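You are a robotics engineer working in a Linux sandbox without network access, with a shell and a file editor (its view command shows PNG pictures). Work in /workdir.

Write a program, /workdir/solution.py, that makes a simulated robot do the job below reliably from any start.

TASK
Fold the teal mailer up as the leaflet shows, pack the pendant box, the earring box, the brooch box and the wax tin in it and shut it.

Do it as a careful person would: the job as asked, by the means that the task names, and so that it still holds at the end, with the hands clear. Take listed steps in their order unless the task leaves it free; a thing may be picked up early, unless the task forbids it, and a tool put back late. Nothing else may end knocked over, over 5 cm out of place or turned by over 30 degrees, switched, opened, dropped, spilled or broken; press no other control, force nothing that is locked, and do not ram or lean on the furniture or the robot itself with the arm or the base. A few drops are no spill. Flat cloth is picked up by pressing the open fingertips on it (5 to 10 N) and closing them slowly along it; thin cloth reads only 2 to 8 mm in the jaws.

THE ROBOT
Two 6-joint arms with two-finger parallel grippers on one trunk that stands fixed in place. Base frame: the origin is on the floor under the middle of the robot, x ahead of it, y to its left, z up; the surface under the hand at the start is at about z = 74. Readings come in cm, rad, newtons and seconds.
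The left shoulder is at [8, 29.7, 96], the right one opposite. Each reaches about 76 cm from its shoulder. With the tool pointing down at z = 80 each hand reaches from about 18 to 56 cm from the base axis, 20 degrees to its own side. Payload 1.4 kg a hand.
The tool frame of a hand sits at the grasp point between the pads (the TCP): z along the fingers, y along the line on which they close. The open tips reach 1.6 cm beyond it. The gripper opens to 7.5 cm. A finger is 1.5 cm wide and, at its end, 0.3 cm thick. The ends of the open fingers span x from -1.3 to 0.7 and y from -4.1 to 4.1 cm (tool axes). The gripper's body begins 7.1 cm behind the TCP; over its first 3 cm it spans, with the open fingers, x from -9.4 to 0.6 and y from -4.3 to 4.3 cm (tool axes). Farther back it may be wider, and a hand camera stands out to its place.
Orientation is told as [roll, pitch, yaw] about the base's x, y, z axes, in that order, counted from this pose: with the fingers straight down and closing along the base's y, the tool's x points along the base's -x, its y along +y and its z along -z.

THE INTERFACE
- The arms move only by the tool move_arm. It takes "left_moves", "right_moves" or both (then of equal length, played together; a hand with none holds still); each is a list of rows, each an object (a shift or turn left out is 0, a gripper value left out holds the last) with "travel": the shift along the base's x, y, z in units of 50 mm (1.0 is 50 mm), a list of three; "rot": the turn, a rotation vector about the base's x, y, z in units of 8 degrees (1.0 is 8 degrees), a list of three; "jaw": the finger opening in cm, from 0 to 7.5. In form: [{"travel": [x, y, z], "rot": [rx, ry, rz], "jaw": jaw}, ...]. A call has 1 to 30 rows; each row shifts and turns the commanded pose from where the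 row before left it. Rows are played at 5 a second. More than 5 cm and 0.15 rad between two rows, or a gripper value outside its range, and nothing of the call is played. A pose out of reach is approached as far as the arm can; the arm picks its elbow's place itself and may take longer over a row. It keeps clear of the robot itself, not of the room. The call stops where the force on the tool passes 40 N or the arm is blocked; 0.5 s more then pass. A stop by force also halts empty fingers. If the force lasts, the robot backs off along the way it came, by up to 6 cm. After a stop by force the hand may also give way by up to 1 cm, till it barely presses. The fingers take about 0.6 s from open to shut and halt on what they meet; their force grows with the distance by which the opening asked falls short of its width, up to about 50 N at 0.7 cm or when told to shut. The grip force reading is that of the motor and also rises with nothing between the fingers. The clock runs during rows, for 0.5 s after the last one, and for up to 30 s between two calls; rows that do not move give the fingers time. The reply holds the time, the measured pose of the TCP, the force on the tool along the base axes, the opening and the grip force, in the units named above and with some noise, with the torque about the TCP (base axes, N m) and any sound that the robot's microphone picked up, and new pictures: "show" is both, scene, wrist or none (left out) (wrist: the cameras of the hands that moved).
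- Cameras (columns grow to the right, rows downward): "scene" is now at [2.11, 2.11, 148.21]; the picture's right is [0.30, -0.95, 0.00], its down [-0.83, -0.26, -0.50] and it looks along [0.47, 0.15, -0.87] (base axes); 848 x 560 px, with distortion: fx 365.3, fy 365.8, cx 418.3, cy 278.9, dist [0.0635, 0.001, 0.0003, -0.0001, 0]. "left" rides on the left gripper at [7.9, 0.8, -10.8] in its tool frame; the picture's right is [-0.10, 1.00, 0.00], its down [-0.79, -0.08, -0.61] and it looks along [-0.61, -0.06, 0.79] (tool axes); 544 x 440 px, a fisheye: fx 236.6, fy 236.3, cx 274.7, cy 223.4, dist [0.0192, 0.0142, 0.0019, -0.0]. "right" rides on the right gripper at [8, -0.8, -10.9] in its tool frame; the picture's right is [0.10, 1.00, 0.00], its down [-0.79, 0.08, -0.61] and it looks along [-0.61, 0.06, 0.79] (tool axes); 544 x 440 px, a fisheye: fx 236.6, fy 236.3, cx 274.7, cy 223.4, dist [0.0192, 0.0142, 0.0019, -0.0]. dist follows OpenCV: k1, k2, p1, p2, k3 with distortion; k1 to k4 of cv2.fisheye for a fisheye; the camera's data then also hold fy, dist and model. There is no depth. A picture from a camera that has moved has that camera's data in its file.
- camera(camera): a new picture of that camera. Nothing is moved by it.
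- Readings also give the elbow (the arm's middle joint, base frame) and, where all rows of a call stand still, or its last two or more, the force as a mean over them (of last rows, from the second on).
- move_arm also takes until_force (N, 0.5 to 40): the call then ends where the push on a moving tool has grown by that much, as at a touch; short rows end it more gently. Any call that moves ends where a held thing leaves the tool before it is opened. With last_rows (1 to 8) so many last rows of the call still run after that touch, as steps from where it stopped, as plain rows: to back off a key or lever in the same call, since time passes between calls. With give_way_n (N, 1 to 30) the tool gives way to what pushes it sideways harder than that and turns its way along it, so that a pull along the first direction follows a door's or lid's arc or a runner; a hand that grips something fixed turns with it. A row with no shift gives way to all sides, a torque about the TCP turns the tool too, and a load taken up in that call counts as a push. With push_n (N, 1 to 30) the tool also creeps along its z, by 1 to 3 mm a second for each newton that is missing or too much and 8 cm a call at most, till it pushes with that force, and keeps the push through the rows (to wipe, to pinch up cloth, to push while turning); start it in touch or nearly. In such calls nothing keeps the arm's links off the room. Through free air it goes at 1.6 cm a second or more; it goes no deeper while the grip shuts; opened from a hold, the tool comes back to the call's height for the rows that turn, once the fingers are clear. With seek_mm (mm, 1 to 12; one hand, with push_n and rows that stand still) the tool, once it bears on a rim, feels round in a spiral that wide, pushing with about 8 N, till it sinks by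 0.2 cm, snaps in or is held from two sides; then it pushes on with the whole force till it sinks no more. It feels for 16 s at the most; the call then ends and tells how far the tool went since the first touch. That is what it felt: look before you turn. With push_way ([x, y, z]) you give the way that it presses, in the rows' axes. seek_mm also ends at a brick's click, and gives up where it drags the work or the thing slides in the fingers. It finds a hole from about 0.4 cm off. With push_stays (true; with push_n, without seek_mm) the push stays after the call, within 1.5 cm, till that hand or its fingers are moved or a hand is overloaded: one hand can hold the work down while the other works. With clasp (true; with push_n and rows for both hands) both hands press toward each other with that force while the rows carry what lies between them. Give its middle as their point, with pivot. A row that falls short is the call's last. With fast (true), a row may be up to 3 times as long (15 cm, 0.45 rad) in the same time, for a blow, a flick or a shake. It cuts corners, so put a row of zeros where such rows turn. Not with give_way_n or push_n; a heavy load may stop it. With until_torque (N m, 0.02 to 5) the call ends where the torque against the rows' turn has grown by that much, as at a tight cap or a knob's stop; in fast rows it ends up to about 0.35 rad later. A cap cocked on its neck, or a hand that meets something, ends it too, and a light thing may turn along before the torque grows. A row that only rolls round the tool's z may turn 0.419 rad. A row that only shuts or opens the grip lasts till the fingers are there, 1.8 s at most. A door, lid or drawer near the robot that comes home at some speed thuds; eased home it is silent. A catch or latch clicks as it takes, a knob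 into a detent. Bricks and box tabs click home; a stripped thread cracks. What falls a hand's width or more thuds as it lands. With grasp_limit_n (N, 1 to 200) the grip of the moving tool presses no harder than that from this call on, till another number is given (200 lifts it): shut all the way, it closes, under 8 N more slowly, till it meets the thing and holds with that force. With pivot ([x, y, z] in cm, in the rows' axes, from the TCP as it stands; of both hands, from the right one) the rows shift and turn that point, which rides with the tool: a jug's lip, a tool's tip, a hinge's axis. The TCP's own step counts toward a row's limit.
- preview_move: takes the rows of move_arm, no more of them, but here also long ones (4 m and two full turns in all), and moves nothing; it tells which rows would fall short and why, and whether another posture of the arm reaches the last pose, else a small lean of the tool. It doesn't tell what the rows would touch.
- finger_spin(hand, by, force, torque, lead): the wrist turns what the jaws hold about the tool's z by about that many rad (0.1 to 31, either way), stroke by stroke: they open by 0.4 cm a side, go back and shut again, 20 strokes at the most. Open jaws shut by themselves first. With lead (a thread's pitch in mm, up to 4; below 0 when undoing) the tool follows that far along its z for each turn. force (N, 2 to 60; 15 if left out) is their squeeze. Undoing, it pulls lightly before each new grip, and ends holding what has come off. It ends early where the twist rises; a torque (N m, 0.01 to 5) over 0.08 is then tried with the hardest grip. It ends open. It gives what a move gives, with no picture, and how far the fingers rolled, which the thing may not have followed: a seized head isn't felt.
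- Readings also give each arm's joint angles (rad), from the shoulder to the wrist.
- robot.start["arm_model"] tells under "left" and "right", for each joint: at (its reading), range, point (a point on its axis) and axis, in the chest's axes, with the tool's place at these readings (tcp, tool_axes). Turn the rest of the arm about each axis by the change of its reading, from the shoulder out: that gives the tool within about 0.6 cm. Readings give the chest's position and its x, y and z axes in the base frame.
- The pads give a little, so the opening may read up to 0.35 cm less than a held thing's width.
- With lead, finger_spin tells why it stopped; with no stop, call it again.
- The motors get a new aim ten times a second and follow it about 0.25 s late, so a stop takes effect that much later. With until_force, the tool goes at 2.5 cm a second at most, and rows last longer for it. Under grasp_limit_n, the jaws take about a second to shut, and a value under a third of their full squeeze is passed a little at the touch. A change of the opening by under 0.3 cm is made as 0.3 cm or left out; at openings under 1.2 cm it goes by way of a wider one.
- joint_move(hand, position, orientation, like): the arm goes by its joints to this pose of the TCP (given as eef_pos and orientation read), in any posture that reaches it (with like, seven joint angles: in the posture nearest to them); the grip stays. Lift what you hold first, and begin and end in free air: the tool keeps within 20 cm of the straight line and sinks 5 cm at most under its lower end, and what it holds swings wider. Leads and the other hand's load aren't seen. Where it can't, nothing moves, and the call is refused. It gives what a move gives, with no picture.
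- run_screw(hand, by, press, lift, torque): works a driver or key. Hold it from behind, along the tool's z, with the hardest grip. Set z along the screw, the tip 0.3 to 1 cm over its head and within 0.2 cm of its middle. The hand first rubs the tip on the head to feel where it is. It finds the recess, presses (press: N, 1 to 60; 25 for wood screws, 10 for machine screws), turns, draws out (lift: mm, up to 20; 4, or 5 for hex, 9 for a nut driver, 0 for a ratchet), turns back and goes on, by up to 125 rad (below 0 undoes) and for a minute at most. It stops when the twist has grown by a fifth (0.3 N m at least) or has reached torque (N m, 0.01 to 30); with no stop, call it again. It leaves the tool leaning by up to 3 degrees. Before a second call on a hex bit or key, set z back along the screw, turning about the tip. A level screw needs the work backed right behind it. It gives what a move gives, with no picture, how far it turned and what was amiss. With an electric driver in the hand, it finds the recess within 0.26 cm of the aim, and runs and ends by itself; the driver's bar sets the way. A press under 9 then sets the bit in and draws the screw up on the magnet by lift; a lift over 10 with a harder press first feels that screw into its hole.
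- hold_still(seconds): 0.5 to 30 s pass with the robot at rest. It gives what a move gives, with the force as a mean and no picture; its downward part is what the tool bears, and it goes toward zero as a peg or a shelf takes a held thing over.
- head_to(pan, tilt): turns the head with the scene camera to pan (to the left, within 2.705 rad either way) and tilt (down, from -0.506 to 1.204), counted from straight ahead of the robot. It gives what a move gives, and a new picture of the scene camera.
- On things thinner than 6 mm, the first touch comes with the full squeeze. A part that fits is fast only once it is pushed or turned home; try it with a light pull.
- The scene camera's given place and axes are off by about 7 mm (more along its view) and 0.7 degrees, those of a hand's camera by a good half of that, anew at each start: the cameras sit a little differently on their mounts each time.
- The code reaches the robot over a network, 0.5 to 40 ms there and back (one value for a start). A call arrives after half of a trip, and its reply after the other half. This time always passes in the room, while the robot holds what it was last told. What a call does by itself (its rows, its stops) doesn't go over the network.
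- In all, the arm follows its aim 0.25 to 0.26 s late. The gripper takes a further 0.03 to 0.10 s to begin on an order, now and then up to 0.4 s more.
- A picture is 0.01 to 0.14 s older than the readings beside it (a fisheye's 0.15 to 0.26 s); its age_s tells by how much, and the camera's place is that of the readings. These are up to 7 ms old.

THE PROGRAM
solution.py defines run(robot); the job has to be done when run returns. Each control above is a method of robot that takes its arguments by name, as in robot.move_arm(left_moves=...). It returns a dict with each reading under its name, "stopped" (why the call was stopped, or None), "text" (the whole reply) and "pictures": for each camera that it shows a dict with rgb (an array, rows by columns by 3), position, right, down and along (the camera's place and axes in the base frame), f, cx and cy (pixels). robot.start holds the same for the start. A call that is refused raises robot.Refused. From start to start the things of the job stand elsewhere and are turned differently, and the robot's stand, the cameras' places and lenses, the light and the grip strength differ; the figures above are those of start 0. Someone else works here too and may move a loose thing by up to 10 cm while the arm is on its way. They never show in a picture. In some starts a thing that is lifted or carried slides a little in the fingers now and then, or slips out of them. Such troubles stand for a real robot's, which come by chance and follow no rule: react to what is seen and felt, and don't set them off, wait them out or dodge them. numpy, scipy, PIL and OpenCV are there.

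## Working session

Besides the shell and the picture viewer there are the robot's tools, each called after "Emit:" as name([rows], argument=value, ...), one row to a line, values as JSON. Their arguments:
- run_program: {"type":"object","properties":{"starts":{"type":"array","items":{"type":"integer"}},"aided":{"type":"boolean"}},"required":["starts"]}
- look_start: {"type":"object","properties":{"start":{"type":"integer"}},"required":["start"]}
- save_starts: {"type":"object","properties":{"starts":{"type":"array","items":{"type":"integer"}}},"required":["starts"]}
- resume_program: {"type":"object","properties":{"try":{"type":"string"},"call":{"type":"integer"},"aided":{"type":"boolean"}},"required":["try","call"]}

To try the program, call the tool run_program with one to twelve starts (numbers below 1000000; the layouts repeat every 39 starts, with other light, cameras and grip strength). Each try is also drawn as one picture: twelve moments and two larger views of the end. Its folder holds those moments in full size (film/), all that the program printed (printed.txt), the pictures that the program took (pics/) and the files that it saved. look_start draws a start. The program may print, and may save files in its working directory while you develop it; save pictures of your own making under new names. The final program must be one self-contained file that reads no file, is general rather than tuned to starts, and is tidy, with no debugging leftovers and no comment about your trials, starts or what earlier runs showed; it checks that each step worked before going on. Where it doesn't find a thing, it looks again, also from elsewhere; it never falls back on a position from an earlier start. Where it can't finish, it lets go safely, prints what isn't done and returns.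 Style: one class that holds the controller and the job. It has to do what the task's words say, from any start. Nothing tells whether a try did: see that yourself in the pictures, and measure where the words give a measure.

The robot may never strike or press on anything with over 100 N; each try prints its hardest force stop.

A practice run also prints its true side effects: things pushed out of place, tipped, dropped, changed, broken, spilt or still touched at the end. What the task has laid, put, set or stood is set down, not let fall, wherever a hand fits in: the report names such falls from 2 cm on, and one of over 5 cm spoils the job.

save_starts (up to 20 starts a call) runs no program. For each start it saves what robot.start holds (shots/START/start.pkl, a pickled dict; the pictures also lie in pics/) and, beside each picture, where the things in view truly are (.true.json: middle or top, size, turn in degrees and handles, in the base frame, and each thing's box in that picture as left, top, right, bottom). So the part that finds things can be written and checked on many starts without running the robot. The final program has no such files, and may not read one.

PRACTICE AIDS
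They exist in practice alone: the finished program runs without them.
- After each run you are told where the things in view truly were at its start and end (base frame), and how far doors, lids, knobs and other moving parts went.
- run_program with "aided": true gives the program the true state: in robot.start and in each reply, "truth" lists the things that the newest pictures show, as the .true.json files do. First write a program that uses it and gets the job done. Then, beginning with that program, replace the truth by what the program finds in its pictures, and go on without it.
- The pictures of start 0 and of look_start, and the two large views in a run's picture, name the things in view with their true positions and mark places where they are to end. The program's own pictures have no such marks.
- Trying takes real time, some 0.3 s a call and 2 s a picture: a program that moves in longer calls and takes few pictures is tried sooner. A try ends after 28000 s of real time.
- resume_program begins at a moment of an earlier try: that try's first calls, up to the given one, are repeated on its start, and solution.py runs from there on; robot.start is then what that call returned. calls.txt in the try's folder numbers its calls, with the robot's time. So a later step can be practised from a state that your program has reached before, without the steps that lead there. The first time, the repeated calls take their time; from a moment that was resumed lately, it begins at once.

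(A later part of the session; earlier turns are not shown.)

```bash
cd /workdir/dev; cat p2_arm.py
```

```text
class Job:
    def __init__(self, robot):
        self.robot = robot
        self.reading = robot.start
        self.arm = {hand: self.arm_model(hand) for hand in SIDE}
        self.flaws = {hand: np.zeros(15) for hand in SIDE}      # joint zeros, shoulder shift, camera mount
        self.scene_flaws = np.zeros(6)
        self.aim, self.joints, self.push = {}, {}, {}
        for hand in SIDE:
            self.take_aim(hand)
        self.place = None                                       # the mailer's x, y and turn
        self.angles = dict.fromkeys(CREASES, 0.0)
        self.things = {}                                        # name -> x, y and turn
        self.load = None                                        # the hand that carries a thing, and where it took it
        self.packed = False
        self.latched = set()                                    # the sides whose tab has clicked home
        self.table = None                                       # its near edge, right end and left end
        self.leaflet = np.zeros((0, 3))                         # points along its foot
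        self.backdrop = {}                                      # camera -> where it sees teal that is not the mailer

    # ---- the arms ----

    def arm_model(self, hand):
        start = self.robot.start
        model = start['arm_model'][hand]
        chest, axes = np.array(start['chest position']), np.array(start['chest axes']).T
        axis = np.array(model['axis'])[JOINTS] @ axes.T
        return {'at': np.array(model['at'])[JOINTS], 'range': np.array(model['range'])[JOINTS],
                'point': np.array(model['point'])[JOINTS] @ axes.T + chest,
                'axis': axis / np.linalg.norm(axis, axis=1)[:, None],
                'tcp': axes @ model['tcp'] + chest, 'tool': upright(axes @ np.array(model['tool_axes']).T)}

    def forward(self, hand, q):
        """The TCP, the tool's axes and each joint's point and axis at these joint angles."""
        arm = self.arm[hand]
        rot, shift, points, axes = np.eye(3), np.zeros(3), [], []
        for point, axis, angle in zip(arm['point'], arm['axis'], q - arm['at']):
            points.append(rot @ point + shift)
            axes.append(rot @ axis)
            turn = spin(axis * angle)
            rot, shift = rot @ turn, shift + rot @ (point - turn @ point)
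        return rot @ arm['tcp'] + shift, rot @ arm['tool'], np.array(points), np.array(axes)

    def inverse(self, hand, tcp, rot, seed=None):
        """The joint readings that truly give this pose, and how far they stay from the joints' ends."""
        arm, flaws = self.arm[hand], self.flaws[hand]
        zeros, tcp = np.radians(flaws[:6]), tcp - flaws[6:9]
        if seed is None:
            away = tcp - arm['point'][0]
            q = np.array([np.arctan2(away[1], away[0]) * arm['axis'][0][2], 0.9, 1.5, 0.6, 1.57, 0])
            x = self.forward(hand, q)[1].T @ rot[:, 0]
            q[5] = np.arctan2(x[1], x[0]) * np.sign(arm['axis'][5] @ arm['tool'][:, 2])
        else:
            q = seed + zeros
        for _ in range(40):
            at, axes_at, points, axes = self.forward(hand, q)
            miss = np.r_[tcp - at, 20 * turn_between(axes_at, rot)]
            if np.linalg.norm(miss) < 0.005:
                break
            jacobian = np.vstack([np.cross(axes, at - points).T, 20 * axes.T])
            step = np.linalg.solve(jacobian.T @ jacobian + 0.3 * np.eye(6), jacobian.T @ miss)
            q = q + step * min(1, 0.5 / np.abs(step).max())
        q = q - zeros
        spare = min((q - arm['range'][:, 0]).min(), (arm['range'][:, 1] - q).min())
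        return q, spare if np.linalg.norm(miss) < 0.05 else -1.0

    def read_joints(self, hand):
        return np.array(self.reading[f'{hand}_joint angles'])[JOINTS]

    def read_pose(self, hand):
        rot = Rotation.from_euler('xyz', self.reading[f'{hand}_orientation']).as_matrix() @ DOWN
        return np.array(self.reading[f'{hand}_eef_pos'], float), rot

    def true_pose(self, hand, q, flaws=None):
        flaws = self.flaws[hand] if flaws is None else flaws
        tcp, rot, _, _ = self.forward(hand, q + np.radians(flaws[:6]))
        return tcp + flaws[6:9], rot

    def take_aim(self, hand):
        """After a stop, the arm is aimed at where it stands."""
        self.aim[hand], self.joints[hand], self.push[hand] = self.read_pose(hand), self.read_joints(hand), FREE

    def hand_pose(self, hand):
        """The TCP and the tool's axes as they truly are now."""
        q = self.read_joints(hand)
        tcp, rot = self.true_pose(hand, q)
        return tcp + self.read_pose(hand)[0] - self.forward(hand, q)[0], rot

    def play(self, paths, **options):
        """Plays lists of (joint angles, jaw, push), one for each hand that moves.

        The joints are springs, so a push is made by aiming them beyond their angles by its torque.
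        """
        length = max(len(path) for path in paths.values())
        for first in range(0, length, 30):
            moves = {}
            for hand, path in paths.items():
                rows = moves[f'{hand}_moves'] = []
                for k in range(first, min(first + 30, length)):
                    q, jaw, push = path[min(k, len(path) - 1)]
                    tcp, rot, points, axes = self.forward(hand, q)
                    torques = np.cross(axes, tcp - points) @ push[:3] + axes @ push[3:]
                    tcp, rot = self.forward(hand, q + torques / STIFFNESS)[:2]
                    rows.append({'travel': ((tcp - self.aim[hand][0]) / 5).tolist(),
                                 'rot': (np.degrees(turn_between(self.aim[hand][1], rot)) / 8).tolist()})
                    if jaw is not None:
                        rows[-1]['jaw'] = float(jaw)
                    self.aim[hand], self.joints[hand], self.push[hand] = (tcp, rot), q, push
            self.reading = self.robot.move_arm(**moves, **options)
            stopped = self.reading['stopped']
            if stopped and 'left the tool' in stopped and not self.load:
                # Only card has slid between the fingers: press again, and go on from that row.
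                first += int(re.search(r'row (\d+)', stopped)[1])
                for hand in SIDE:
                    path = paths.get(hand, [(self.joints[hand], None, self.push[hand])])
                    q, jaw, push = path[min(first, len(path)) - 1]
                    paths[hand] = [(q, jaw, k * push) for k in (0, 0.25, 0.5, 0.75, 1)] + path[first:]
                    self.aim[hand] = self.read_pose(hand)
                return self.play(paths, **options)
            if stopped or 'out of reach' in self.reading['text']:
                for hand in SIDE if stopped else paths:
                    self.take_aim(hand)
                raise Trouble(f'a move was cut short ({stopped or "out of reach"})')

    def line(self, hand, poses, step, start=None):
        """A path along straight lines through poses (TCP, axes, jaw, push), step cm a row."""
        q, _, push = start or (self.joints[hand], None, self.push[hand])
        tcp, rot = self.true_pose(hand, q)
        path = []
        for goal, axes, jaw, force in poses:
            turn = turn_between(rot, axes)
            begin, end = tcp + rot @ TIP, goal + axes @ TIP
            count = int(max(1, np.ceil(np.linalg.norm(end - begin) / step - 0.01),
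                            np.ceil(np.linalg.norm(turn) / 0.12 + np.linalg.norm((force - push)[:3]) / 4)))
            for k in np.arange(1, count + 1) / count:
                now = spin(turn * k) @ rot
                q, spare = self.inverse(hand, begin + (end - begin) * k - now @ TIP, now, q)
                if spare < 0:
                    raise Trouble(f'the {hand} hand cannot reach {np.round(end)}')
                path.append((q, jaw, push + (force - push) * k))
            tcp, rot, push = goal, axes, force
        return path

    def swing(self, hand, start, goal, height, jaw):
        """A path by the joints from one set of angles to another, with the fingertips kept that far over the table."""
        fine = [self.forward(hand, start + (goal - start) * k)[:2] for k in np.linspace(0, 1, 11)]
        count = 1 + int(10 * max(max(np.linalg.norm(b[0] - a[0]) / 3.5, np.linalg.norm(turn_between(a[1], b[1])) / 0.135)
                                 for a, b in zip(fine, fine[1:])))
        path = []
        for k in np.arange(1, count + 1) / count:
            q = start + (goal - start) * k
            tcp, rot = self.true_pose(hand, q)
            sag = TABLE + height - (tcp + rot @ TIP)[2]
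            if sag > 0.3:
                raised, spare = self.inverse(hand, tcp + [0, 0, sag], rot, q)
                q = raised if spare > 0 else q
            path.append((q, jaw, FREE))
        return path

    def to_base(self, hand, point, axes, jaw=None, force=(0, 0, 0), finger=TIP, place=None):
        """The pose that puts a point of the hand at a point of the mailer's frame, mirrored for the right hand."""
        mirror = np.diag([1.0, SIDE[hand], 1.0])
        rot, origin = frame(self.place if place is None else place)
        axes = rot @ mirror @ axes @ mirror
        arm, force = axes @ mirror @ finger, rot @ mirror @ force
        return origin + rot @ mirror @ point - arm, axes, jaw, np.r_[force, np.cross(arm, force)]

    def where(self, hand, finger=TIP):
        """Where a point of the hand is in the mailer's frame, mirrored for the right hand."""
        mirror = np.diag([1.0, SIDE[hand], 1.0])
        rot, origin = frame(self.place)
        tcp, axes = self.hand_pose(hand)
        return mirror @ rot.T @ (tcp + axes @ mirror @ finger - origin)

    def follow(self, hand, poses, step=1.0, **options):
        self.play({hand: self.line(hand, poses, step)}, **options)

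    def stroke(self, hand, stops, step=1.0, finger=TIP, **options):
        """Moves through stops (point, axes, and if need be jaw and force) of the mailer's frame."""
        self.follow(hand, [self.to_base(hand, *stop, finger=finger) for stop in stops], step, **options)

    def above(self, hand, tcp, rot, height):
        """The pose over this one with the fingertips that high, drawn toward the shoulder as far as its reach asks."""
        up = max(0, TABLE + height - (tcp + rot @ TIP)[2])
        home = (self.arm[hand]['point'][0] - tcp) * [1, 1, 0]
        for back in (0, 1, 2, 3.5, 5, 7, 10):
            over = tcp + [0, 0, up] + back * home / np.linalg.norm(home)
            q, spare = self.inverse(hand, over, rot)
            if spare > 0.02:
                return (over, rot, None, FREE), q
        raise Trouble(f'the {hand} hand cannot reach over {np.round(tcp)}')

    def travel(self, hand, pose, height=8.0):
        """Eases off, goes up to a free height, over to a pose and down to it."""
        here = self.true_pose(hand, self.joints[hand])
        eased = [(*here, None, FREE)] if self.push[hand].any() else []
        path = self.line(hand, eased + [self.above(hand, *here, height)[0]], 2.5)
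        path += self.swing(hand, path[-1][0], self.above(hand, *pose[:2], height)[1], height, pose[2])
        path += self.line(hand, [pose], 2.0, path[-1])
        self.play({hand: path})

    def reach(self, hand, point, axes, jaw=0, height=8.0, finger=TIP):
        self.travel(hand, self.to_base(hand, point, axes, jaw, finger=finger), height)

    def bear(self, hand, pressing, force):
        """Touches down gently and presses until the arm reads that force. Gives the push that does it."""
        push = force / 3
        self.follow(hand, [pressing(k * push) for k in (0, 0.3, 0.6, 0.6, 1)], 0.3)
        push += np.clip((force - self.reading[f'{hand}_force'][2]) / 1.3, -push, 0.6 * force)
        self.follow(hand, [pressing(push)])
        return push

    def hold_down(self, hand, u, v, axes, force, height=4.0):
        """Pins the card to the table with the shut fingertips."""
        finger = lowest(axes)
        self.reach(hand, [u, v, 1.2], axes, 0, height, finger)
        self.bear(hand, lambda push: self.to_base(hand, [u, v, CARD + 0.05], axes, 0, [0, 0, -push], finger), force)

    def park(self, *hands):
        """Takes the hands out of the way, to their own sides."""
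        for hand in hands or SIDE:
            self.travel(hand, (np.array([28, 34 * SIDE[hand], TABLE + 21]), DOWN, 0, FREE), 12)

    def wait(self, seconds):
        self.reading = self.robot.hold_still(seconds=seconds)
```

```bash
cd /workdir/dev; cat p3_cal.py p4_see.py
```

```text
    # ---- the cameras ----

    def eye(self, picture, flaws):
        """Where a picture was truly taken from, given the flaws of its camera and arm."""
        place, axes = picture['told']
        if picture['camera'] == 'scene':
            return place + axes @ flaws[:3], axes @ spin(np.radians(flaws[3:]))
        told_tcp, told_rot = picture['tool']
        tcp, rot = self.true_pose(picture['camera'], picture['joints'], flaws)
        return (tcp + rot @ (told_rot.T @ (place - told_tcp) + flaws[9:12]),
                rot @ spin(np.radians(flaws[12:])) @ told_rot.T @ axes)

    def snap(self, camera='scene'):
        """A new picture, with its viewpoint and with maps of how much each pixel looks like card and like wood."""
        picture = dict(self.robot.camera(camera=camera)['pictures'][camera], camera=camera)
        picture['told'] = (np.array(picture['position']),
                           upright(np.stack([picture['right'], picture['down'], picture['along']], 1)))
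        if camera != 'scene':
            picture['joints'] = self.read_joints(camera)
            picture['tool'] = self.forward(camera, picture['joints'])[:2]
        picture['eye'] = self.eye(picture, self.scene_flaws if camera == 'scene' else self.flaws[camera])
        return self.colour_maps(picture)

    @staticmethod
    def colour_maps(picture):
        sharp = picture['rgb'].astype(np.float32)
        r, g, b = cv2.split(cv2.GaussianBlur(sharp, (0, 0), 0.8))
        total = r + g + b + 25
        picture['teal'], picture['wood'] = ((g + b) / 2 - r) / total, (r - b) / total
        wood = picture['wood'] > 0.1
        ratio = np.median((g + b)[wood] / (r[wood] + 0.1)) if wood.any() else 1.3
        picture['card'] = sharp[..., 1] + sharp[..., 2] - ratio * sharp[..., 0]
        pixels = project(picture, grid(np.arange(36, 58, 0.5), np.arange(-38, 38, 0.5)))
        wood = np.vstack([sample(sharp, pixels)[sample(picture['wood'], pixels) > 0.08], [WOOD]])
        picture['balanced'] = sharp * (WOOD / np.median(wood, 0)).astype(np.float32)
        return picture

    @staticmethod
    def find_edges(picture, points, outward, reach, eye=None):
        """Looks for the step from card to table near each point. Gives its pixel, its normal and whether it is there."""
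        pixels = project(picture, points, eye)
        normals = project(picture, points + 0.05 * outward, eye) - pixels
        along = project(picture, points + 0.05 * np.cross([0, 0, 1], outward), eye) - pixels
        across = np.stack([along[:, 1], -along[:, 0]], 1) / np.linalg.norm(along, axis=1)[:, None]
        normals = across * np.sign((across * normals).sum(1))[:, None]
        offsets = np.arange(-reach - 4, reach + 4.01, 0.5)
        ray = pixels[:, None] + normals[:, None] * offsets[None, :, None]
        card, teal, wood = (sample(picture[key], ray) for key in ('card', 'teal', 'wood'))
        k = np.arange(8, len(offsets) - 8)
        level = (card[:, k - 5] + card[:, k - 6] + card[:, k - 7]) / 6
        step = ((teal[:, k - 5] > 0.13) & (teal[:, k - 8] > 0.13) & (teal[:, k + 5] < 0.1) & (wood[:, k + 8] > 0.06)
                & (card[:, k] >= level) & (card[:, k + 1] < level))
        found = np.where(step, offsets[k] + 0.5 * (card[:, k] - level) / np.maximum(card[:, k] - card[:, k + 1], 1e-6), 1e3)
        found = found[np.arange(len(points)), np.abs(found).argmin(1)]
        return pixels + normals * found[:, None], normals, found < 1e2

    def fit_flat(self, picture, place, free_eye=False, reaches=(12, 6, 3, 2)):
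        """Fits the flat mailer's outline, by its place or by the viewpoint. Gives the place and the edges seen."""
        flat, outward = EDGE_POINT[EDGE_CUT] + [0, 0, CARD], EDGE_NORMAL[EDGE_CUT]

        def pose(x):
            eye = (picture['eye'][0] + x[:3], spin(x[3:] / 20) @ picture['eye'][1]) if free_eye else picture['eye']
            return frame(place if free_eye else place + x * [1, 1, 3]), eye

        def misfit(x):
            (rot, origin), eye = pose(x)
            miss = ((project(picture, flat[seen] @ rot.T + origin, eye) - pixels[seen]) * normals[seen]).sum(1)
            return np.r_[miss, (x - guess) * 0.05 * reach]

        guess = np.zeros(6 if free_eye else 3)
        for reach in reaches:
            (rot, origin), eye = pose(guess)
            pixels, normals, seen = self.find_edges(picture, flat @ rot.T + origin, outward @ rot.T, reach, eye)
            fit = least_squares(misfit, guess, loss='cauchy', f_scale=max(0.4, reach / 4), max_nfev=15)
            guess = fit.x
        seen[seen] = np.abs(fit.fun[:-len(guess)]) < 1.2
        return place if free_eye else place + guess * [1, 1, 3], (flat[seen], pixels[seen], normals[seen])

    def find_flat(self, picture):
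        """The flat mailer's place, wherever it lies, or None."""
        grid = np.stack(np.meshgrid(np.arange(-15, 110, 0.5), np.arange(-70, 70, 0.5), [TABLE]), -1)[:, :, 0]
        pixels = project(picture, grid)
        view = (sample(picture['teal'], pixels) > 0.13) * 1.0 - (sample(picture['wood'], pixels) > 0.08)
        matches = []
        for turn in range(-180, 180, 5):
            shape = np.zeros((113, 113), np.uint8)
            for _, _, _, outline in PANELS.values():
                cv2.fillPoly(shape, [np.round(outline @ rz(turn)[:2, :2].T * 2 + 56).astype(np.int32)], 1)
            pattern = 2.0 * shape - cv2.dilate(shape, np.ones((7, 7), np.uint8))
            score = cv2.matchTemplate(view.astype(np.float32), pattern.astype(np.float32), cv2.TM_CCORR)
            _, best, _, (i, j) = cv2.minMaxLoc(score)
            matches.append((best / np.abs(pattern).sum(), *grid[j + 56, i + 56, :2], turn))
        score, *place = max(matches)
        place, edges = self.fit_flat(picture, np.array(place))
        return place if score > 0.5 and len(edges[0]) > 60 else None

    @staticmethod
    def find_fingertips(pictures):
        """The pixel where the shut fingers end: they are the one thing that is dark in every picture."""
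        light = cv2.GaussianBlur(np.max([p['rgb'].max(2) for p in pictures], 0).astype(np.float32), (0, 0), 0.6)
        tcp, rot = pictures[0]['tool']
        column, row = project(pictures[0], tcp + rot @ [0.7, 0, 1.6], pictures[0]['told']).astype(int)
        patch = cv2.resize(light[row - 30:row + 40, column - 30:column + 30], None, fx=4, fy=4)
        rows, columns = np.nonzero(patch < (np.percentile(patch, 3) + np.percentile(patch, 30)) / 2)
        end = rows < rows.min() + 12
        return np.array([column - 30 + (columns[end].mean() + 0.5) / 4 - 0.5, row - 30 + rows.min() / 4 - 0.5])

    def viewpoints(self, hand):
        """Poses in which the hand's camera has the mailer before it, with the hand turned in different ways."""
        rot, origin = frame(self.place)
        middle = origin + rot @ [4, 0, 0]
        poses = []
        for out, ahead, turn, height in ((0, 0, 20, 12), (0, 35, 0, 7), (45, 20, 0, 7), (35, 0, -40, 12),
                                         (40, 0, -90, 8), (10, 30, -80, 8), (-10, 10, -40, 7)):
            options = []
            for x in range(31, 50, 3):
                for y in range(-12, 28, 3):
                    tcp, axes = self.to_base(hand, [x, y, height], lean(out, ahead, turn), place=(0, 0, 0))[:2]
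                    camera, along = tcp + axes @ [8, 0, -11], axes @ [-0.45, 0, 0.89]
                    seen = camera + along * (camera[2] - TABLE) / max(-along[2], 0.4)
                    options.append((np.linalg.norm(seen - middle), tcp, axes))
            for _, tcp, axes in sorted(options, key=lambda option: option[0]):
                if self.inverse(hand, tcp, axes)[1] > 0.12:
                    poses.append((tcp, axes, 0, FREE))
                    break
        return poses

    def calibrate(self):
        """Finds the mailer, and from its outline in all cameras the flaws of the arms and cameras."""
        scene = self.snap()
        self.place = self.find_flat(scene)
        if self.place is None:
            return False
        views, tips = [], {}
        for hand in SIDE:
            pictures = []
            for pose in self.viewpoints(hand):
                self.travel(hand, pose, 7)
                self.wait(0.5)
                pictures.append(self.snap(hand))
            self.park(hand)
            tips[hand] = pictures[0], self.find_fingertips(pictures)
            views += [(p, self.fit_flat(p, self.place, True, (30, 20, 10, 5, 3, 2))[1]) for p in pictures]
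        again = self.find_flat(self.snap())
        views = [(p, edges) for p, edges in views if len(edges[0]) > 90]
        if again is None or np.abs(again - self.place).max() > 0.4 or any(
                sum(p['camera'] == hand for p, _ in views) < 4 for hand in SIDE):
            return False
        views.append((scene, self.fit_flat(scene, self.place, True)[1]))
        self.adjust(views, tips)
        return True

    def adjust(self, views, tips):
        arm_spread = [1.5, 1.5, 1.5, 2, 2, 4, 0.25, 0.25, 0.2, 0.5, 0.4, 0.6, 0.4, 0.4, 0.4]
        spread = np.r_[5, 5, 5, 0.7, 0.7, 1.2, 0.7, 0.7, 0.7, arm_spread, arm_spread]

        def split(x):
            x = x * spread
            return self.place + x[:3], {'scene': x[3:9], 'left': x[9:24], 'right': x[24:]}

        def misfit(x):
            place, flaws = split(x)
            rot, origin = frame(place)
            misses = [x]
            for picture, (points, pixels, normals) in views:
                eye = self.eye(picture, flaws[picture['camera']])
                weight = 2.0 if picture['camera'] == 'scene' else 0.25
                misses.append(weight * ((project(picture, points @ rot.T + origin, eye) - pixels) * normals).sum(1))
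            for hand, (picture, pixel) in tips.items():
                tcp, axes = self.true_pose(hand, picture['joints'], flaws[hand])
                misses.append(project(picture, tcp + axes @ [0.6, 0, 1.5], self.eye(picture, flaws[hand])) - pixel)
            return np.concatenate(misses)

        fit = least_squares(misfit, np.zeros(len(spread)), loss='soft_l1', f_scale=2, max_nfev=25)
        self.place, self.flaws = split(fit.x)
        self.scene_flaws = self.flaws.pop('scene')
        self.fit = fit


    # ---- looking ----

    def survey(self, picture):
        """Finds the table's near edge and its ends, and the foot of whatever stands behind the flat mailer."""
        xs, ys = np.arange(15, 100, 0.5), np.arange(-60, 60, 0.5)
        points = grid(xs, ys)
        redness, blueness, light = hues(sample(picture['balanced'], project(picture, points)), 0.5)
        wood = (blueness < -0.075) & (redness > 0) & (light > -1.2)
        rows = np.array([np.median(row[seen]) if seen.sum() > 30 else -9 for row, seen in zip(light, wood)])
        near = xs[(xs < 40) & (rows < np.median(rows[(xs > 38) & (xs < 52)]) - 0.25)].max(initial=xs[0])
        grey = np.percentile(blueness[(xs > near + 2) & (xs < 85)], 20, axis=0) > -0.11
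        self.table = (near, ys[grey & (ys < -32)].max(initial=ys[0]), ys[grey & (ys > 32)].min(initial=ys[-1]))
        card = cKDTree(card_points(self.angles, self.place)).query(points)[0]
        blocked = ~wood & (card > 1) & (xs > near + 5)[:, None]
        blocked = cv2.morphologyEx(blocked.astype(np.uint8), cv2.MORPH_OPEN, np.ones((21, 15), np.uint8))
        blocked[-1] = 1
        self.leaflet = points[blocked.argmax(0) - 2, np.arange(len(ys))][np.abs(ys) < 38][::2]

    def beyond(self, y):
        """The x up to which the table is free."""
        return np.interp(y, self.leaflet[:, 1], self.leaflet[:, 0])

    def find_thing(self, picture, name, near=(50, 0), within=60):
        """A thing's spot, at most that far from a place, or None."""
        height = THINGS[name][2]
        points = grid(np.arange(-within, within, 0.4) + near[0], np.arange(-within, within, 0.4) + near[1], height)
        seen = np.dstack(hues(sample(picture['balanced'], project(picture, points)), 1.5))
        like = np.exp(-0.5 * (((seen - HUES[name]) / [0.07, 0.045, 0.35])**2).sum(2))
        score = cv2.blur(like, (5, 5)) - 1.5 * cv2.blur(like, (33, 33))
        x, y = points[..., 0], points[..., 1]
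        score[(x < self.table[0]) | (x > self.beyond(y) - 1) | (y < self.table[1]) | (y > self.table[2])] = 0
        if score.max() < 0.3:
            return None
        x, y, _ = points.reshape(-1, 3)[score.argmax()]
        floor = CARD if self.inside([x, y]) else 0
        part = window(project(picture, grid([x - 3.6, x + 3.6], [y - 3.6, y + 3.6], 1)), picture, 2)
        seen = cv2.GaussianBlur(picture['balanced'][part], (0, 0), 0.6).reshape(-1, 3) @ [[1, 0, 0.2], [-1, -1, 0.2], [0, 1, 0.2]]
        teal = np.clip(picture['teal'][part] / 0.3, 0, 1)

        def misfit(spot, lid=1):
            top, foot = (project(picture, outline(name, spot, floor + z)) for z in (height, 0))
            whole = paint(part, [cv2.convexHull(np.vstack([top, foot]).astype(np.float32))[:, 0]])
            regions = np.stack([lid * paint(part, [top]), whole, (1 - whole) * teal, np.ones_like(whole)], -1).reshape(-1, 4)
            return (regions @ np.linalg.lstsq(regions, seen, rcond=None)[0] - seen).ravel()

        steps = np.array([0.15, 0.15, 4])
        fits = [refine(lambda spot: misfit(spot, 0), np.array([x, y, turn]), steps, (3, 2, 1)) for turn in range(0, 180, 30)]
        return refine(misfit, min(fits, key=lambda fit: fit[1])[0], steps, (1, 1))[0]

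    def inside(self, spot):
        """Whether a spot lies over the mailer's floor."""
        rot, origin = frame(self.place)
        return (np.abs(([*spot[:2], TABLE] - origin) @ rot)[:2] < [5, 8]).all()

    def evidence(self, picture):
        """The part of a picture round the mailer, how teal each pixel is there, and whether it can be trusted."""
        redness, blueness, light = hues(picture['balanced'], 0.6)
        teal = np.clip((0.06 - redness) / 0.34, 0, 1)
        card = card_points(self.angles, self.place)
        if picture['camera'] not in self.backdrop:
            whole = tuple(slice(0, size) for size in teal.shape)
            drawn = draw_card(picture, whole, *lay_out(self.angles, self.place))
            other = (cv2.blur(teal, (3, 3)) > 0.5) & (cv2.dilate(drawn, np.ones((9, 9))) < 0.1)
            self.backdrop[picture['camera']] = cv2.dilate(other.astype(np.uint8), np.ones((11, 11)))
        strange = (redness > -0.17) & ((light < -0.75) | (redness > 0.2) | (blueness > 0.03))
        strange = cv2.dilate(cv2.morphologyEx(strange.astype(np.uint8), cv2.MORPH_OPEN, np.ones((6, 6))), np.ones((7, 7)))
        part = window(project(picture, np.vstack([card, card_points({}, self.place)])), picture, 35)
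        return part, teal[part], (strange + self.backdrop[picture['camera']] == 0)[part]

    def fit_card(self, pictures):
        """Fits the mailer's place and its creases' angles, starting from what is expected. Tells whether they match."""
        views = [(picture, *self.evidence(picture)) for picture in pictures]
        expected = np.r_[self.place, list(self.angles.values())]
        spread = np.r_[3, 3, 10, np.full(len(CREASES), 12)]

        def misfit(x):
            panels = lay_out(dict(zip(CREASES, x[3:])), x[:3])
            return np.concatenate([(draw_card(picture, part, *panels) - teal)[trusted] for picture, part, teal, trusted in views]
                                  + [(x - expected) / spread])

        x = expected
        steps = np.r_[0.12, 0.12, 0.5, [0.7 if name in ('back', 'lid') else 2.5 for name in CREASES]]
        for _ in range(2):
            for k, unit in enumerate(np.eye(len(x))):
                shifts = spread[k] * np.array([-2, -1, -0.4, 0.4, 1, 2]) if k < 3 else np.arange(0, 100, 12) - x[k]
                x = min([x] + [x + shift * unit for shift in shifts], key=lambda trial: (misfit(trial)**2).sum())
            x, cost = refine(misfit, x, steps, (3, 1.5, 1))
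        self.place, self.angles = x[:3], dict(zip(CREASES, x[3:]))
        self.misfit = cost / sum((teal * trusted).sum() for _, _, teal, trusted in views)
        return self.misfit < 0.15

    def look(self):
        """Looks at the mailer and the things with all cameras. The hands are parked."""
        for _ in range(4):
            self.wait(0.5)
            pictures = [self.snap(camera) for camera in ('scene', *SIDE)]
            if self.fit_card(pictures):
                break
        else:
            raise Trouble('the mailer cannot be made out')
        if not self.packed:
            self.things = {}
            for picture in pictures:
                self.notice(picture)

    def notice(self, picture):
        for name in THINGS.keys() - self.things.keys():
            if (spot := self.find_thing(picture, name)) is not None:
                self.things[name] = spot

    def search(self):
        """Looks for missing things from other places over the table."""
        for hand, (x, y, turn) in product(SIDE, ((28, 16, 0), (46, 28, -35), (36, 36, 50))):
            if len(self.things) < len(THINGS):
                self.travel(hand, self.to_base(hand, [x, y, 22], rz(turn) @ lean(0, 15), 7.5, place=(0, 0, 0)), 22)
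                self.wait(0.5)
                self.notice(self.snap(hand))
                self.notice(self.snap())
                self.park(hand)
```

```bash
cd /workdir/dev; cat p5_move.py p6_fold.py
```

```text
    # ---- shifting the mailer ----

    def obstacles(self, but=None):
        """Points on the leaflet, on a wall at the table's ends and on the things that lie about."""
        points = [self.leaflet + [0, 0, z] for z in range(0, 21, 3)]
        points += [grid(np.arange(15, 80, 2), self.table[1:], z).reshape(-1, 3) for z in range(0, 31, 3)]
        for name, spot in self.things.items():
            if name != but:
                corners = outline(name, spot, THINGS[name][2])
                points += [corners + (np.roll(corners, 1, 0) - corners) * k for k in (0, 0.25, 0.5, 0.75)]
        return np.vstack(points)

    def can_reach(self, hand, pose, obstacles, margin=1.2):
        wrist = pose[0] - 20 * pose[1][:, 2]
        return (np.linalg.norm(wrist - self.arm[hand]['point'][1]) < 58 and not grazes(pose, obstacles, margin)
                and not grazes(pose, PLATE, 2.5) and self.inverse(hand, *pose[:2])[1] > 0.06)

    def pushes(self, goal):
        """Pushes at the card's edges, the most useful first: the fingertip's way, and where the mailer ends."""
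        card = card_points(self.angles, (0, 0, 0)) - [0, 0, TABLE]
        rot, origin = frame(self.place)
        middle = card[:, :2].mean(0)
        radius = 0.9 * np.sqrt(((card[:, :2] - middle)**2).sum(1).mean())
        low = EDGE_CUT & (card[:, 2] < 0.5)
        rim, outward = card[low, :2], EDGE_NORMAL[low, :2]
        roomy = cKDTree(card[:, :2]).query(rim + 1.2 * outward)[0] > 1.1
        beside = [cKDTree(rim).query(rim + side * outward[:, ::-1] * [1, -1])[0] < 0.3 for side in (-1, 1)]
        foot = cKDTree(np.unique(self.obstacles()[:, :2], axis=0))
        target = frame(goal)[0][:2, :2] @ middle + goal[:2]
        options = []
        for point, normal in zip(*(a[roomy & beside[0] & beside[1]][::3] for a in (rim, outward))):
            for slant in (-12, 0, 12):
                force, arm = -rz(slant)[:2, :2] @ normal, point - middle
                rate = np.degrees(arm[0] * force[1] - arm[1] * force[0]) / radius**2
                at, turn = rot[:2, :2] @ middle + origin[:2], self.place[2]
                way, crowding = [rot[:2, :2] @ (point + k * normal) + origin[:2] for k in (1.2, 0.3)], 0
                for _ in range(min(14, int(45 / (0.7 * abs(rate) + 1e-3)))):
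                    at, turn = at + 0.7 * rz(turn + 0.35 * rate)[:2, :2] @ force, turn + 0.7 * rate
                    axes = rz(turn)[:2, :2]
                    way = way + [at + axes @ (arm + 0.3 * normal)]
                    room = foot.query((card[::6, :2] - middle) @ axes.T + at)[0].min()
                    crowding += max(0, 1.5 - room)**2
                    miss = np.sum((at - target)**2) + (radius * np.radians((turn - goal[2] + 180) % 360 - 180))**2
                    if min(way[0][0], way[-1][0]) > max(self.table[0] + 1.5, 21):
                        options.append((np.sqrt(miss) + 3 * crowding, np.array(way), np.r_[at - axes @ middle, turn]))
        return [option[1:] for option in sorted(options, key=lambda option: option[0])]

    def pusher(self, way, end):
        """A hand and its poses for drawing a fingertip along a way on the table, or None.

        The fingers trail the wrist, since a fingertip that points ahead jams on the table.
        """
        raised = [card[card[:, 2] > TABLE + 0.5] for card in (card_points(self.angles, place) for place in (self.place, end))]
        obstacles = self.obstacles()
        heading = np.r_[way[-1] - way[1], 0] / np.linalg.norm(way[-1] - way[1])
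        for hand in sorted(SIDE, key=lambda hand: -SIDE[hand] * way[:, 1].mean()):
            away = np.r_[way.mean(0) - self.arm[hand]['point'][0][:2], 0]
            bearing = np.degrees(np.arctan2(away[1], away[0]))
            for back, turn in product((0, 15, 28, 38), (0, 35, -35)):
                tilt = 12 * heading - back * away / np.linalg.norm(away)
                axes = spin(np.radians(np.cross([0, 0, 1], tilt))) @ rz(bearing + turn) @ DOWN
                poses = [(np.r_[point, TABLE - 0.05] - axes @ lowest(axes), axes, 0, FREE) for point in way]
                if (tilt @ heading > 6 and np.linalg.norm(tilt) < 42 and not any(grazes(poses[k], raised[k], 1.5) for k in (0, -1))
                        and all(self.can_reach(hand, poses[k], obstacles) for k in (0, -1))):
                    return hand, poses
        return None

    def shove(self, goal):
        """Gives the mailer one push toward a place."""
        for way, end in self.pushes(goal)[:600]:
            if (found := self.pusher(way, end)):
                hand, poses = found
                self.travel(hand, (poses[0][0] + [0, 0, 1], *poses[0][1:]), 8)
                self.follow(hand, poses + [(poses[-2][0] + [0, 0, 1], *poses[-1][1:])], 0.7)
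                self.place = end
                return
        raise Trouble('no hand reaches an edge to push at')

    def flat_goal(self):
        """The place nearest to the bench where the flat mailer keeps clear of the leaflet."""
        places = sorted(product(np.arange(30, 41, 0.5), range(-6, 7, 2), range(-12, 13, 4)),
                        key=lambda place: np.linalg.norm((place - BENCH) * [1, 1.5, 0.6]))
        for place in places:
            x, y, _ = card_points({}, place).T
            if (self.beyond(y) - x).min() > 2:
                return np.array(place, float)
        return np.array([30.0, 0, 0])

    def lies_at(self, goal, slack=(1.2, 2, 4)):
        return (np.abs((self.place - goal + 180) % 360 - 180) < slack).all()

    # ---- folding ----

    def prise(self, hand, panel, edge, out, length, axes, tilt):
        """Bends a flat panel of that length up at its edge, so that a finger fits under it.

        One fingertip stands behind the crease and the other on the table beyond the edge. The jaws
        nip the edge and go on closing, while the hand rocks over the standing finger.
        """
        out = np.array([*out, 0.0])
        wide, gap, start = min(7.5, length + 2.3), length + 0.8, (-3.5, 0, -2.5)[self.round % 3]

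        def rock(angle, gap, reach, jaw, height=CARD - 0.05, force=(0, 0, 0)):
            finger = [0.2 - 0.5 * np.clip(10 * axes[2, 0], -1, 1), -np.sign(axes[:, 1] @ out) * gap / 2, 1.6]
            tilted = spin(np.cross(out, [0, 0, 1]) * np.radians(angle)) @ axes
            return self.to_base(hand, [*edge, height] - reach * out, tilted, jaw, force, finger)

        self.travel(hand, rock(start, wide, wide - 0.5, wide, 1.3), 4)
        push = self.bear(hand, lambda push: rock(start, wide, wide - 0.5, wide, force=[0, 0, -push]), 23)
        force = [0, 0, -push - 1] - 4 * out
        self.follow(hand, [rock(start, wide - 0.7, wide - 0.6, length - 0.3, force=force)], 0.5, grasp_limit_n=7.5)
        poses = []
        for angle in np.linspace(max(0, start), tilt, 4):
            reach = length + gap * cos(angle) - np.sqrt(length**2 - (gap * sin(angle))**2)
            poses.append(rock(angle, gap, reach, None, force=force))
        self.follow(hand, poses, 0.45)
        self.wait(0.5)
        self.angles[panel] = 12 if self.reading[f'{hand}_finger_gap'] > length else 5
        self.follow(hand, [rock(tilt, gap, reach, gap + 1.2, 0.6), rock(tilt / 2, gap, reach, gap + 1.2, 2.5)], 1)

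    def sweep(self, hand, behind, angles, finger=TIP, step=1.2):
        """Pushes a panel round its crease; behind gives the hand's stop for each angle."""
        self.stroke(hand, [behind(angle) for angle in angles], step, finger)

    def raise_back(self, hand):
        """Lifts the lid by its wing and folds the back wall far over, so that it stays upright."""
        def behind(angle, v=None):
            v = v or np.interp(angle, [0, 10, 25], [8.7, 8.4, 6.5])
            flat = lean(np.interp(angle, [0, 15, 60, 120, 160], [65, 78, 78, 68, 55]), np.interp(angle, [0, 60, 140], [22, 16, 5]))
            axes = flat @ rz(np.interp(angle, [0, 20, 140], [0, 12, 100]))
            return [5.15 + 11.5 * cos(angle) + 0.15 * sin(angle), v, 0.25 + 11.5 * sin(angle)], axes

        other, finger = OTHER[hand], np.array([0.6, 3.75, 1.6])
        self.hold_down(other, 0, 6, lean(35, 0, -90), 20)
        start = max(0, self.angles['back'] - 12)
        self.reach(hand, *behind(start, 13.2), 7.5, 4, finger)
        self.sweep(hand, behind, [start] + [angle for angle in (5, 10, 17, 25, 40, 55, 70, 80) if angle > start], finger)
        self.sweep(hand, behind, [65, 50, 38], finger, 2)
        self.hold_down(other, -2, 11, lean(40, 10), 21, 3)
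        self.sweep(hand, behind, [50, 65, 80, 95, 110, 125, 140, 148, 154], finger)
        self.wait(5)
        self.sweep(hand, behind, [140, 125, 110, 95, 76], finger, 1.5)
        self.angles['back'] = 78
        self.stroke(hand, [behind(76, 15)], 2, finger)

    def raise_front(self, hand):
        """Gets under the front wall's edge and folds the wall far over, so that it stays upright."""
        def pressed(angle, force=3.3):
            reach = np.interp(angle, [0, 40, 90], [4.7, 4.5, 4.2])
            along, across = np.array([-cos(angle), 0, sin(angle)]), np.array([sin(angle), 0, cos(angle)])
            late = np.interp(angle, [20, 120], [0, 1])
            return ([-5.15, 2.5, 0.15] + reach * along - 0.3 * across, lean(12 + 10 * late, 29 + 19 * late, -90 - 15 * late),
                    0, force * across * np.interp(angle, [8, 30, 135, 145], [0, 1, 1, 1.8]))

        axes = pressed(0)[1]
        self.hold_down(OTHER[hand], 0.9, 2.8, lean(43, 8, -90), 23)
        self.reach(hand, [-11.5, 2.5, 1.2], axes, 0, 4)
        self.stroke(hand, [([-11, 2.5, 0.5], axes), ([-10.2, 2.5, 0.5], axes)], 0.7)
        self.sweep(hand, pressed, [8, 20, 35, 50, 65, 80, 95, 110, 125, 135, 145], step=0.8)
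        self.wait(5)
        self.sweep(hand, lambda angle: pressed(angle, 0), [130, 110, 90, 70], step=1.2)
        self.angles['front'] = 78
        self.stroke(hand, [(pressed(70)[0] + [-1, 0, 3], pressed(70)[1])], 2)

    def fold_ear(self, hand, wall):
        """Folds an ear far in, so that it stays inside the side wall. A low push spares the wall's own crease."""
        ear, sign = f'{hand} {wall} ear', 1 if wall == 'back' else -1
        rot, shift = fold(self.angles)[wall]

        def pressed(angle, force=1.1, reach=None):
            reach = reach or np.interp(angle, [0, 60], [4.0, 3.7])
            along, across = np.array([0, cos(angle), sin(angle)]), np.array([0, -sin(angle), cos(angle)])
            late = np.interp(angle, [30, 120], [0, 1])
            axes = lean(45, 27 - 10 * late, -108 - 12 * late) if wall == 'back' else lean(42, 0, -90 + 20 * late)
            low = np.interp(angle, [60, 135], [1.6, 1.0])
            return (rot @ ([sign * (5.15 + low), 8.5, 0.15] + reach * along - 0.3 * across) + shift, axes,
                    0, force * rot @ across * np.interp(angle, [0, 20], [0, 1]))

        self.hold_down(OTHER[hand], -0.3, 3, lean(42, 4, -90), 20, 9)
        self.reach(hand, *pressed(-15, 0, 7.5)[:3], 7)
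        self.sweep(hand, pressed, [-25, 0, 20, 40, 60, 80, 100, 120, 134], step=0.8)
        self.wait(5)
        self.sweep(hand, lambda angle: pressed(angle, 0), [120, 100, 65])
        self.angles[ear] = 80
        self.stroke(hand, [(pressed(65)[0] + [0, 4, 2], pressed(65)[1])], 2)

    def hold_ears(self, hand):
        """Pins the mailer by the two ears of one side. Gives the poses that draw them together, which stands their walls up."""
        def pressing(push, gap=5.0):
            return self.to_base(hand, [0, 9.2, 3.7 + 0.3 * gap], lean(45, 0, 90), gap, [0, 0, -push], [-1.3, 0, 0.5])

        tcp, *rest = pressing(0)
        self.travel(hand, (tcp + [0, 0, 1.2], *rest), 8)
        push = self.bear(hand, pressing, 18)
        return [pressing(push, gap) for gap in np.repeat([4.4, 3.8, 3.2, 2.7, 2.2], 2)]

    def hold_for_side(self, hand):
        """Holds the mailer with the other hand: by that hand's side wall if it stands, else on the floor."""
        if OTHER[hand] in self.latched:
            self.hold_side(OTHER[hand])
        else:
            self.hold_down(OTHER[hand], 0, 3.5, lean(40, 4, -90), 20, 9)

    def lift_side(self, hand):
        """Gets under a side wall's raised edge and stands the wall up, so that it stays half raised."""
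        def stop(v, z, out=40, force=0.0, ahead=30):
            return [-0.7, v, z], lean(out, ahead), 0, [0, -force, 0]

        self.hold_for_side(hand)
        self.reach(hand, *stop(21.3, 1.2, ahead=15)[:3], 7)
        self.stroke(hand, [stop(20.8, 0.45, ahead=15), stop(19.3, 0.45, ahead=15), stop(19.1, 1.8, 42, 0.2, 15),
                           stop(18.3, 4.0, 44, 0.4, 20), stop(16.5, 6.5, 44, 0.5), stop(14, 8.5, 42, 0.5),
                           stop(11, 9.6, 40, 0.5), stop(8, 9.7, 35, 0.5)], 0.8)
        self.wait(3)
        self.stroke(hand, [stop(12, 9.6), stop(16, 8.5), stop(18, 9.5)], 1.5)
        self.angles.update({f'{hand} outer': 46, f'{hand} inner': 11})

    def crease_side(self, hand):
        """Breaks the crease at the outer wall's top, which the narrow strip beside it would otherwise leave straight."""
        def clamped(outer, inner, jaw=0, spare=0.35, force=0):
            along = np.array([0, cos(outer), sin(outer)])
            point = [-1.5, 8.83, 0.15] + 5.31 * along + spare * np.array([0, cos(inner), sin(inner)])
            return point, lean(90 - inner, 28), jaw, -force * along

        finger, outer = np.array([0.7, 0, 1.6]), self.angles[f'{hand} outer']
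        inner = outer + self.angles[f'{hand} top'] + self.angles[f'{hand} inner']
        self.hold_for_side(hand)
        self.reach(hand, *clamped(outer, inner, 4, 7.5)[:3], 11, finger)
        self.stroke(hand, [clamped(outer, (outer + inner) / 2, 4)], 1.0, finger)
        self.stroke(hand, [clamped(outer, outer + 3)] * 2, 1, finger, grasp_limit_n=30)
        for stage in ((36, 70), (25, 95), (14, 115)):
            self.stroke(hand, [clamped(*stage, force=1.5)], 0.5, finger)
        self.wait(5)
        self.stroke(hand, [clamped(30, 115), clamped(45, 115), clamped(58, 112)], 0.5, finger)
        self.wait(2)
        self.stroke(hand, [clamped(45, 103), clamped(33, 95), clamped(33, 95, 2.5), clamped(33, 95, 2.5), clamped(33, 97, 2.5, 7.5)],
                    1.0, finger, grasp_limit_n=200)
        self.angles.update({f'{hand} outer': 36, f'{hand} top': 48, f'{hand} inner': 10})

    def roll_side(self, hand):
        """One finger stands the outer wall up and backs it, while the other rolls the inner wall in until its tab clicks."""
        def backed(outer, out, gap, force, reach=4.3, down=0, jaw=None):
            along, across = np.array([0, cos(outer), sin(outer)]), np.array([0, -sin(outer), cos(outer)])
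            return self.to_base(hand, [-0.9, 8.83, 0.15] + reach * along - 0.15 * across, lean(out, 33),
                                gap if jaw is None else jaw, force * across - [0, 0, down], [0.7, gap / 2, 1.6])

        draw = self.hold_side(OTHER[hand]) if self.latched else self.hold_ears(OTHER[hand])
        self.travel(hand, backed(14, 55, 7.5, 0, 7.5), 11)
        self.follow(hand, [backed(20, 55, 7.5, 0, 4.6)], 1)
        self.follow(hand, [backed(outer, 55 + outer / 18, 7.5, np.interp(outer, [30, 87], [0, 1.4])) for outer in (30, 45, 60, 75, 87)], 0.6)
        self.angles[f'{hand} outer'] = 87
        self.follow(hand, [backed(87, 60, gap, 1.4) for gap in (7, 6.5, 6, 5.5)], 0.3)
        self.follow(hand, [backed(87, 45, 5.5, 1.2), backed(87, 33, 5.2, 1)], 0.3)
        self.angles.update({f'{hand} top': 60, f'{hand} inner': 15})
        if draw:
            self.follow(OTHER[hand], draw)
            self.angles.update(front=90, back=90)
        self.follow(hand, [backed(87, *stop) for stop in ((22, 4.9, 0.8, 4.2, 1), (12, 4.6, 0.6, 4.0, 2), (3, 4.5, 0.5, 3.0, 3), (3, 4.4, 0.5, 2.0, 3),
                                                         (3, 4.2, 0.5, 1.0, 3), (3, 3.9, 0.5, 0.5, 3))], 0.3)
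        self.follow(hand, [backed(90, 1, gap, 0.8, 0.6, 0, 0) for gap in (3, 2.2, 1.5, 1, 1, 1, 1, 1)], 0.5, grasp_limit_n=25)
        self.angles.update({f'{hand} {name}': 90 for name in ('outer', 'top', 'inner', 'front ear', 'back ear')})
        self.seat_tab(hand)

    def astride(self, hand, height, jaw, down=0, ahead=33, u=-0.9):
        """The pose with the jaws on both faces of a side wall."""
        return self.to_base(hand, [u, 8.5, height], lean(0, ahead), jaw, [0, 0, -down], [0.7, 0, 1.6])

    def seat_tab(self, hand):
        """The tab still rides on the floor: grips the wall under its ridge and draws it down into its slot."""
        self.follow(hand, [self.astride(hand, height, 1.4) for height in (1, 1, 1, 4.2, 4.2)], 0.6, grasp_limit_n=200)
        self.follow(hand, [self.astride(hand, 4.2, 0)] * 6, grasp_limit_n=13)
        self.let_go(OTHER[hand])
        self.park(OTHER[hand])
        for down in (7, 10, 13, 16):
            self.follow(hand, [self.astride(hand, 4.2 - down / 40, 0, down)] * 2)
            if hand in self.latched:
                break
        self.let_go(hand)

    def press_ridge(self, hand):
        """Presses a side wall's tab right home, with the fingers' slanted edges across its ridge."""
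        def pressing(push):
            return self.to_base(hand, [-1.3, 8.3, 5.7], lean(35, 0, 90), 3, [0, 0, -push], [-1.3, 0, 0.5])

        tcp, *rest = pressing(0)
        self.travel(hand, (tcp + [0, 0, 1.2], *rest), 8)
        self.bear(hand, pressing, 20)

    def hold_side(self, hand):
        """Holds the mailer by a finished side wall."""
        self.travel(hand, self.astride(hand, 3.1, 3.5, 0, 45, -1.7), 8)
        self.follow(hand, [self.astride(hand, 3.1, 0, down, 45, -1.7) for down in (0, 0, 0, 0, 0, 0, 6)], grasp_limit_n=30)

    def let_go(self, hand):
        """Opens the jaws where they are, and eases off."""
        jaw = max(3.0, self.reading[f'{hand}_finger_gap'])
        self.play({hand: [(self.joints[hand], min(jaw, 7.5), k * self.push[hand]) for k in (1, 0.7, 0.3, 0)]}, grasp_limit_n=200)
```

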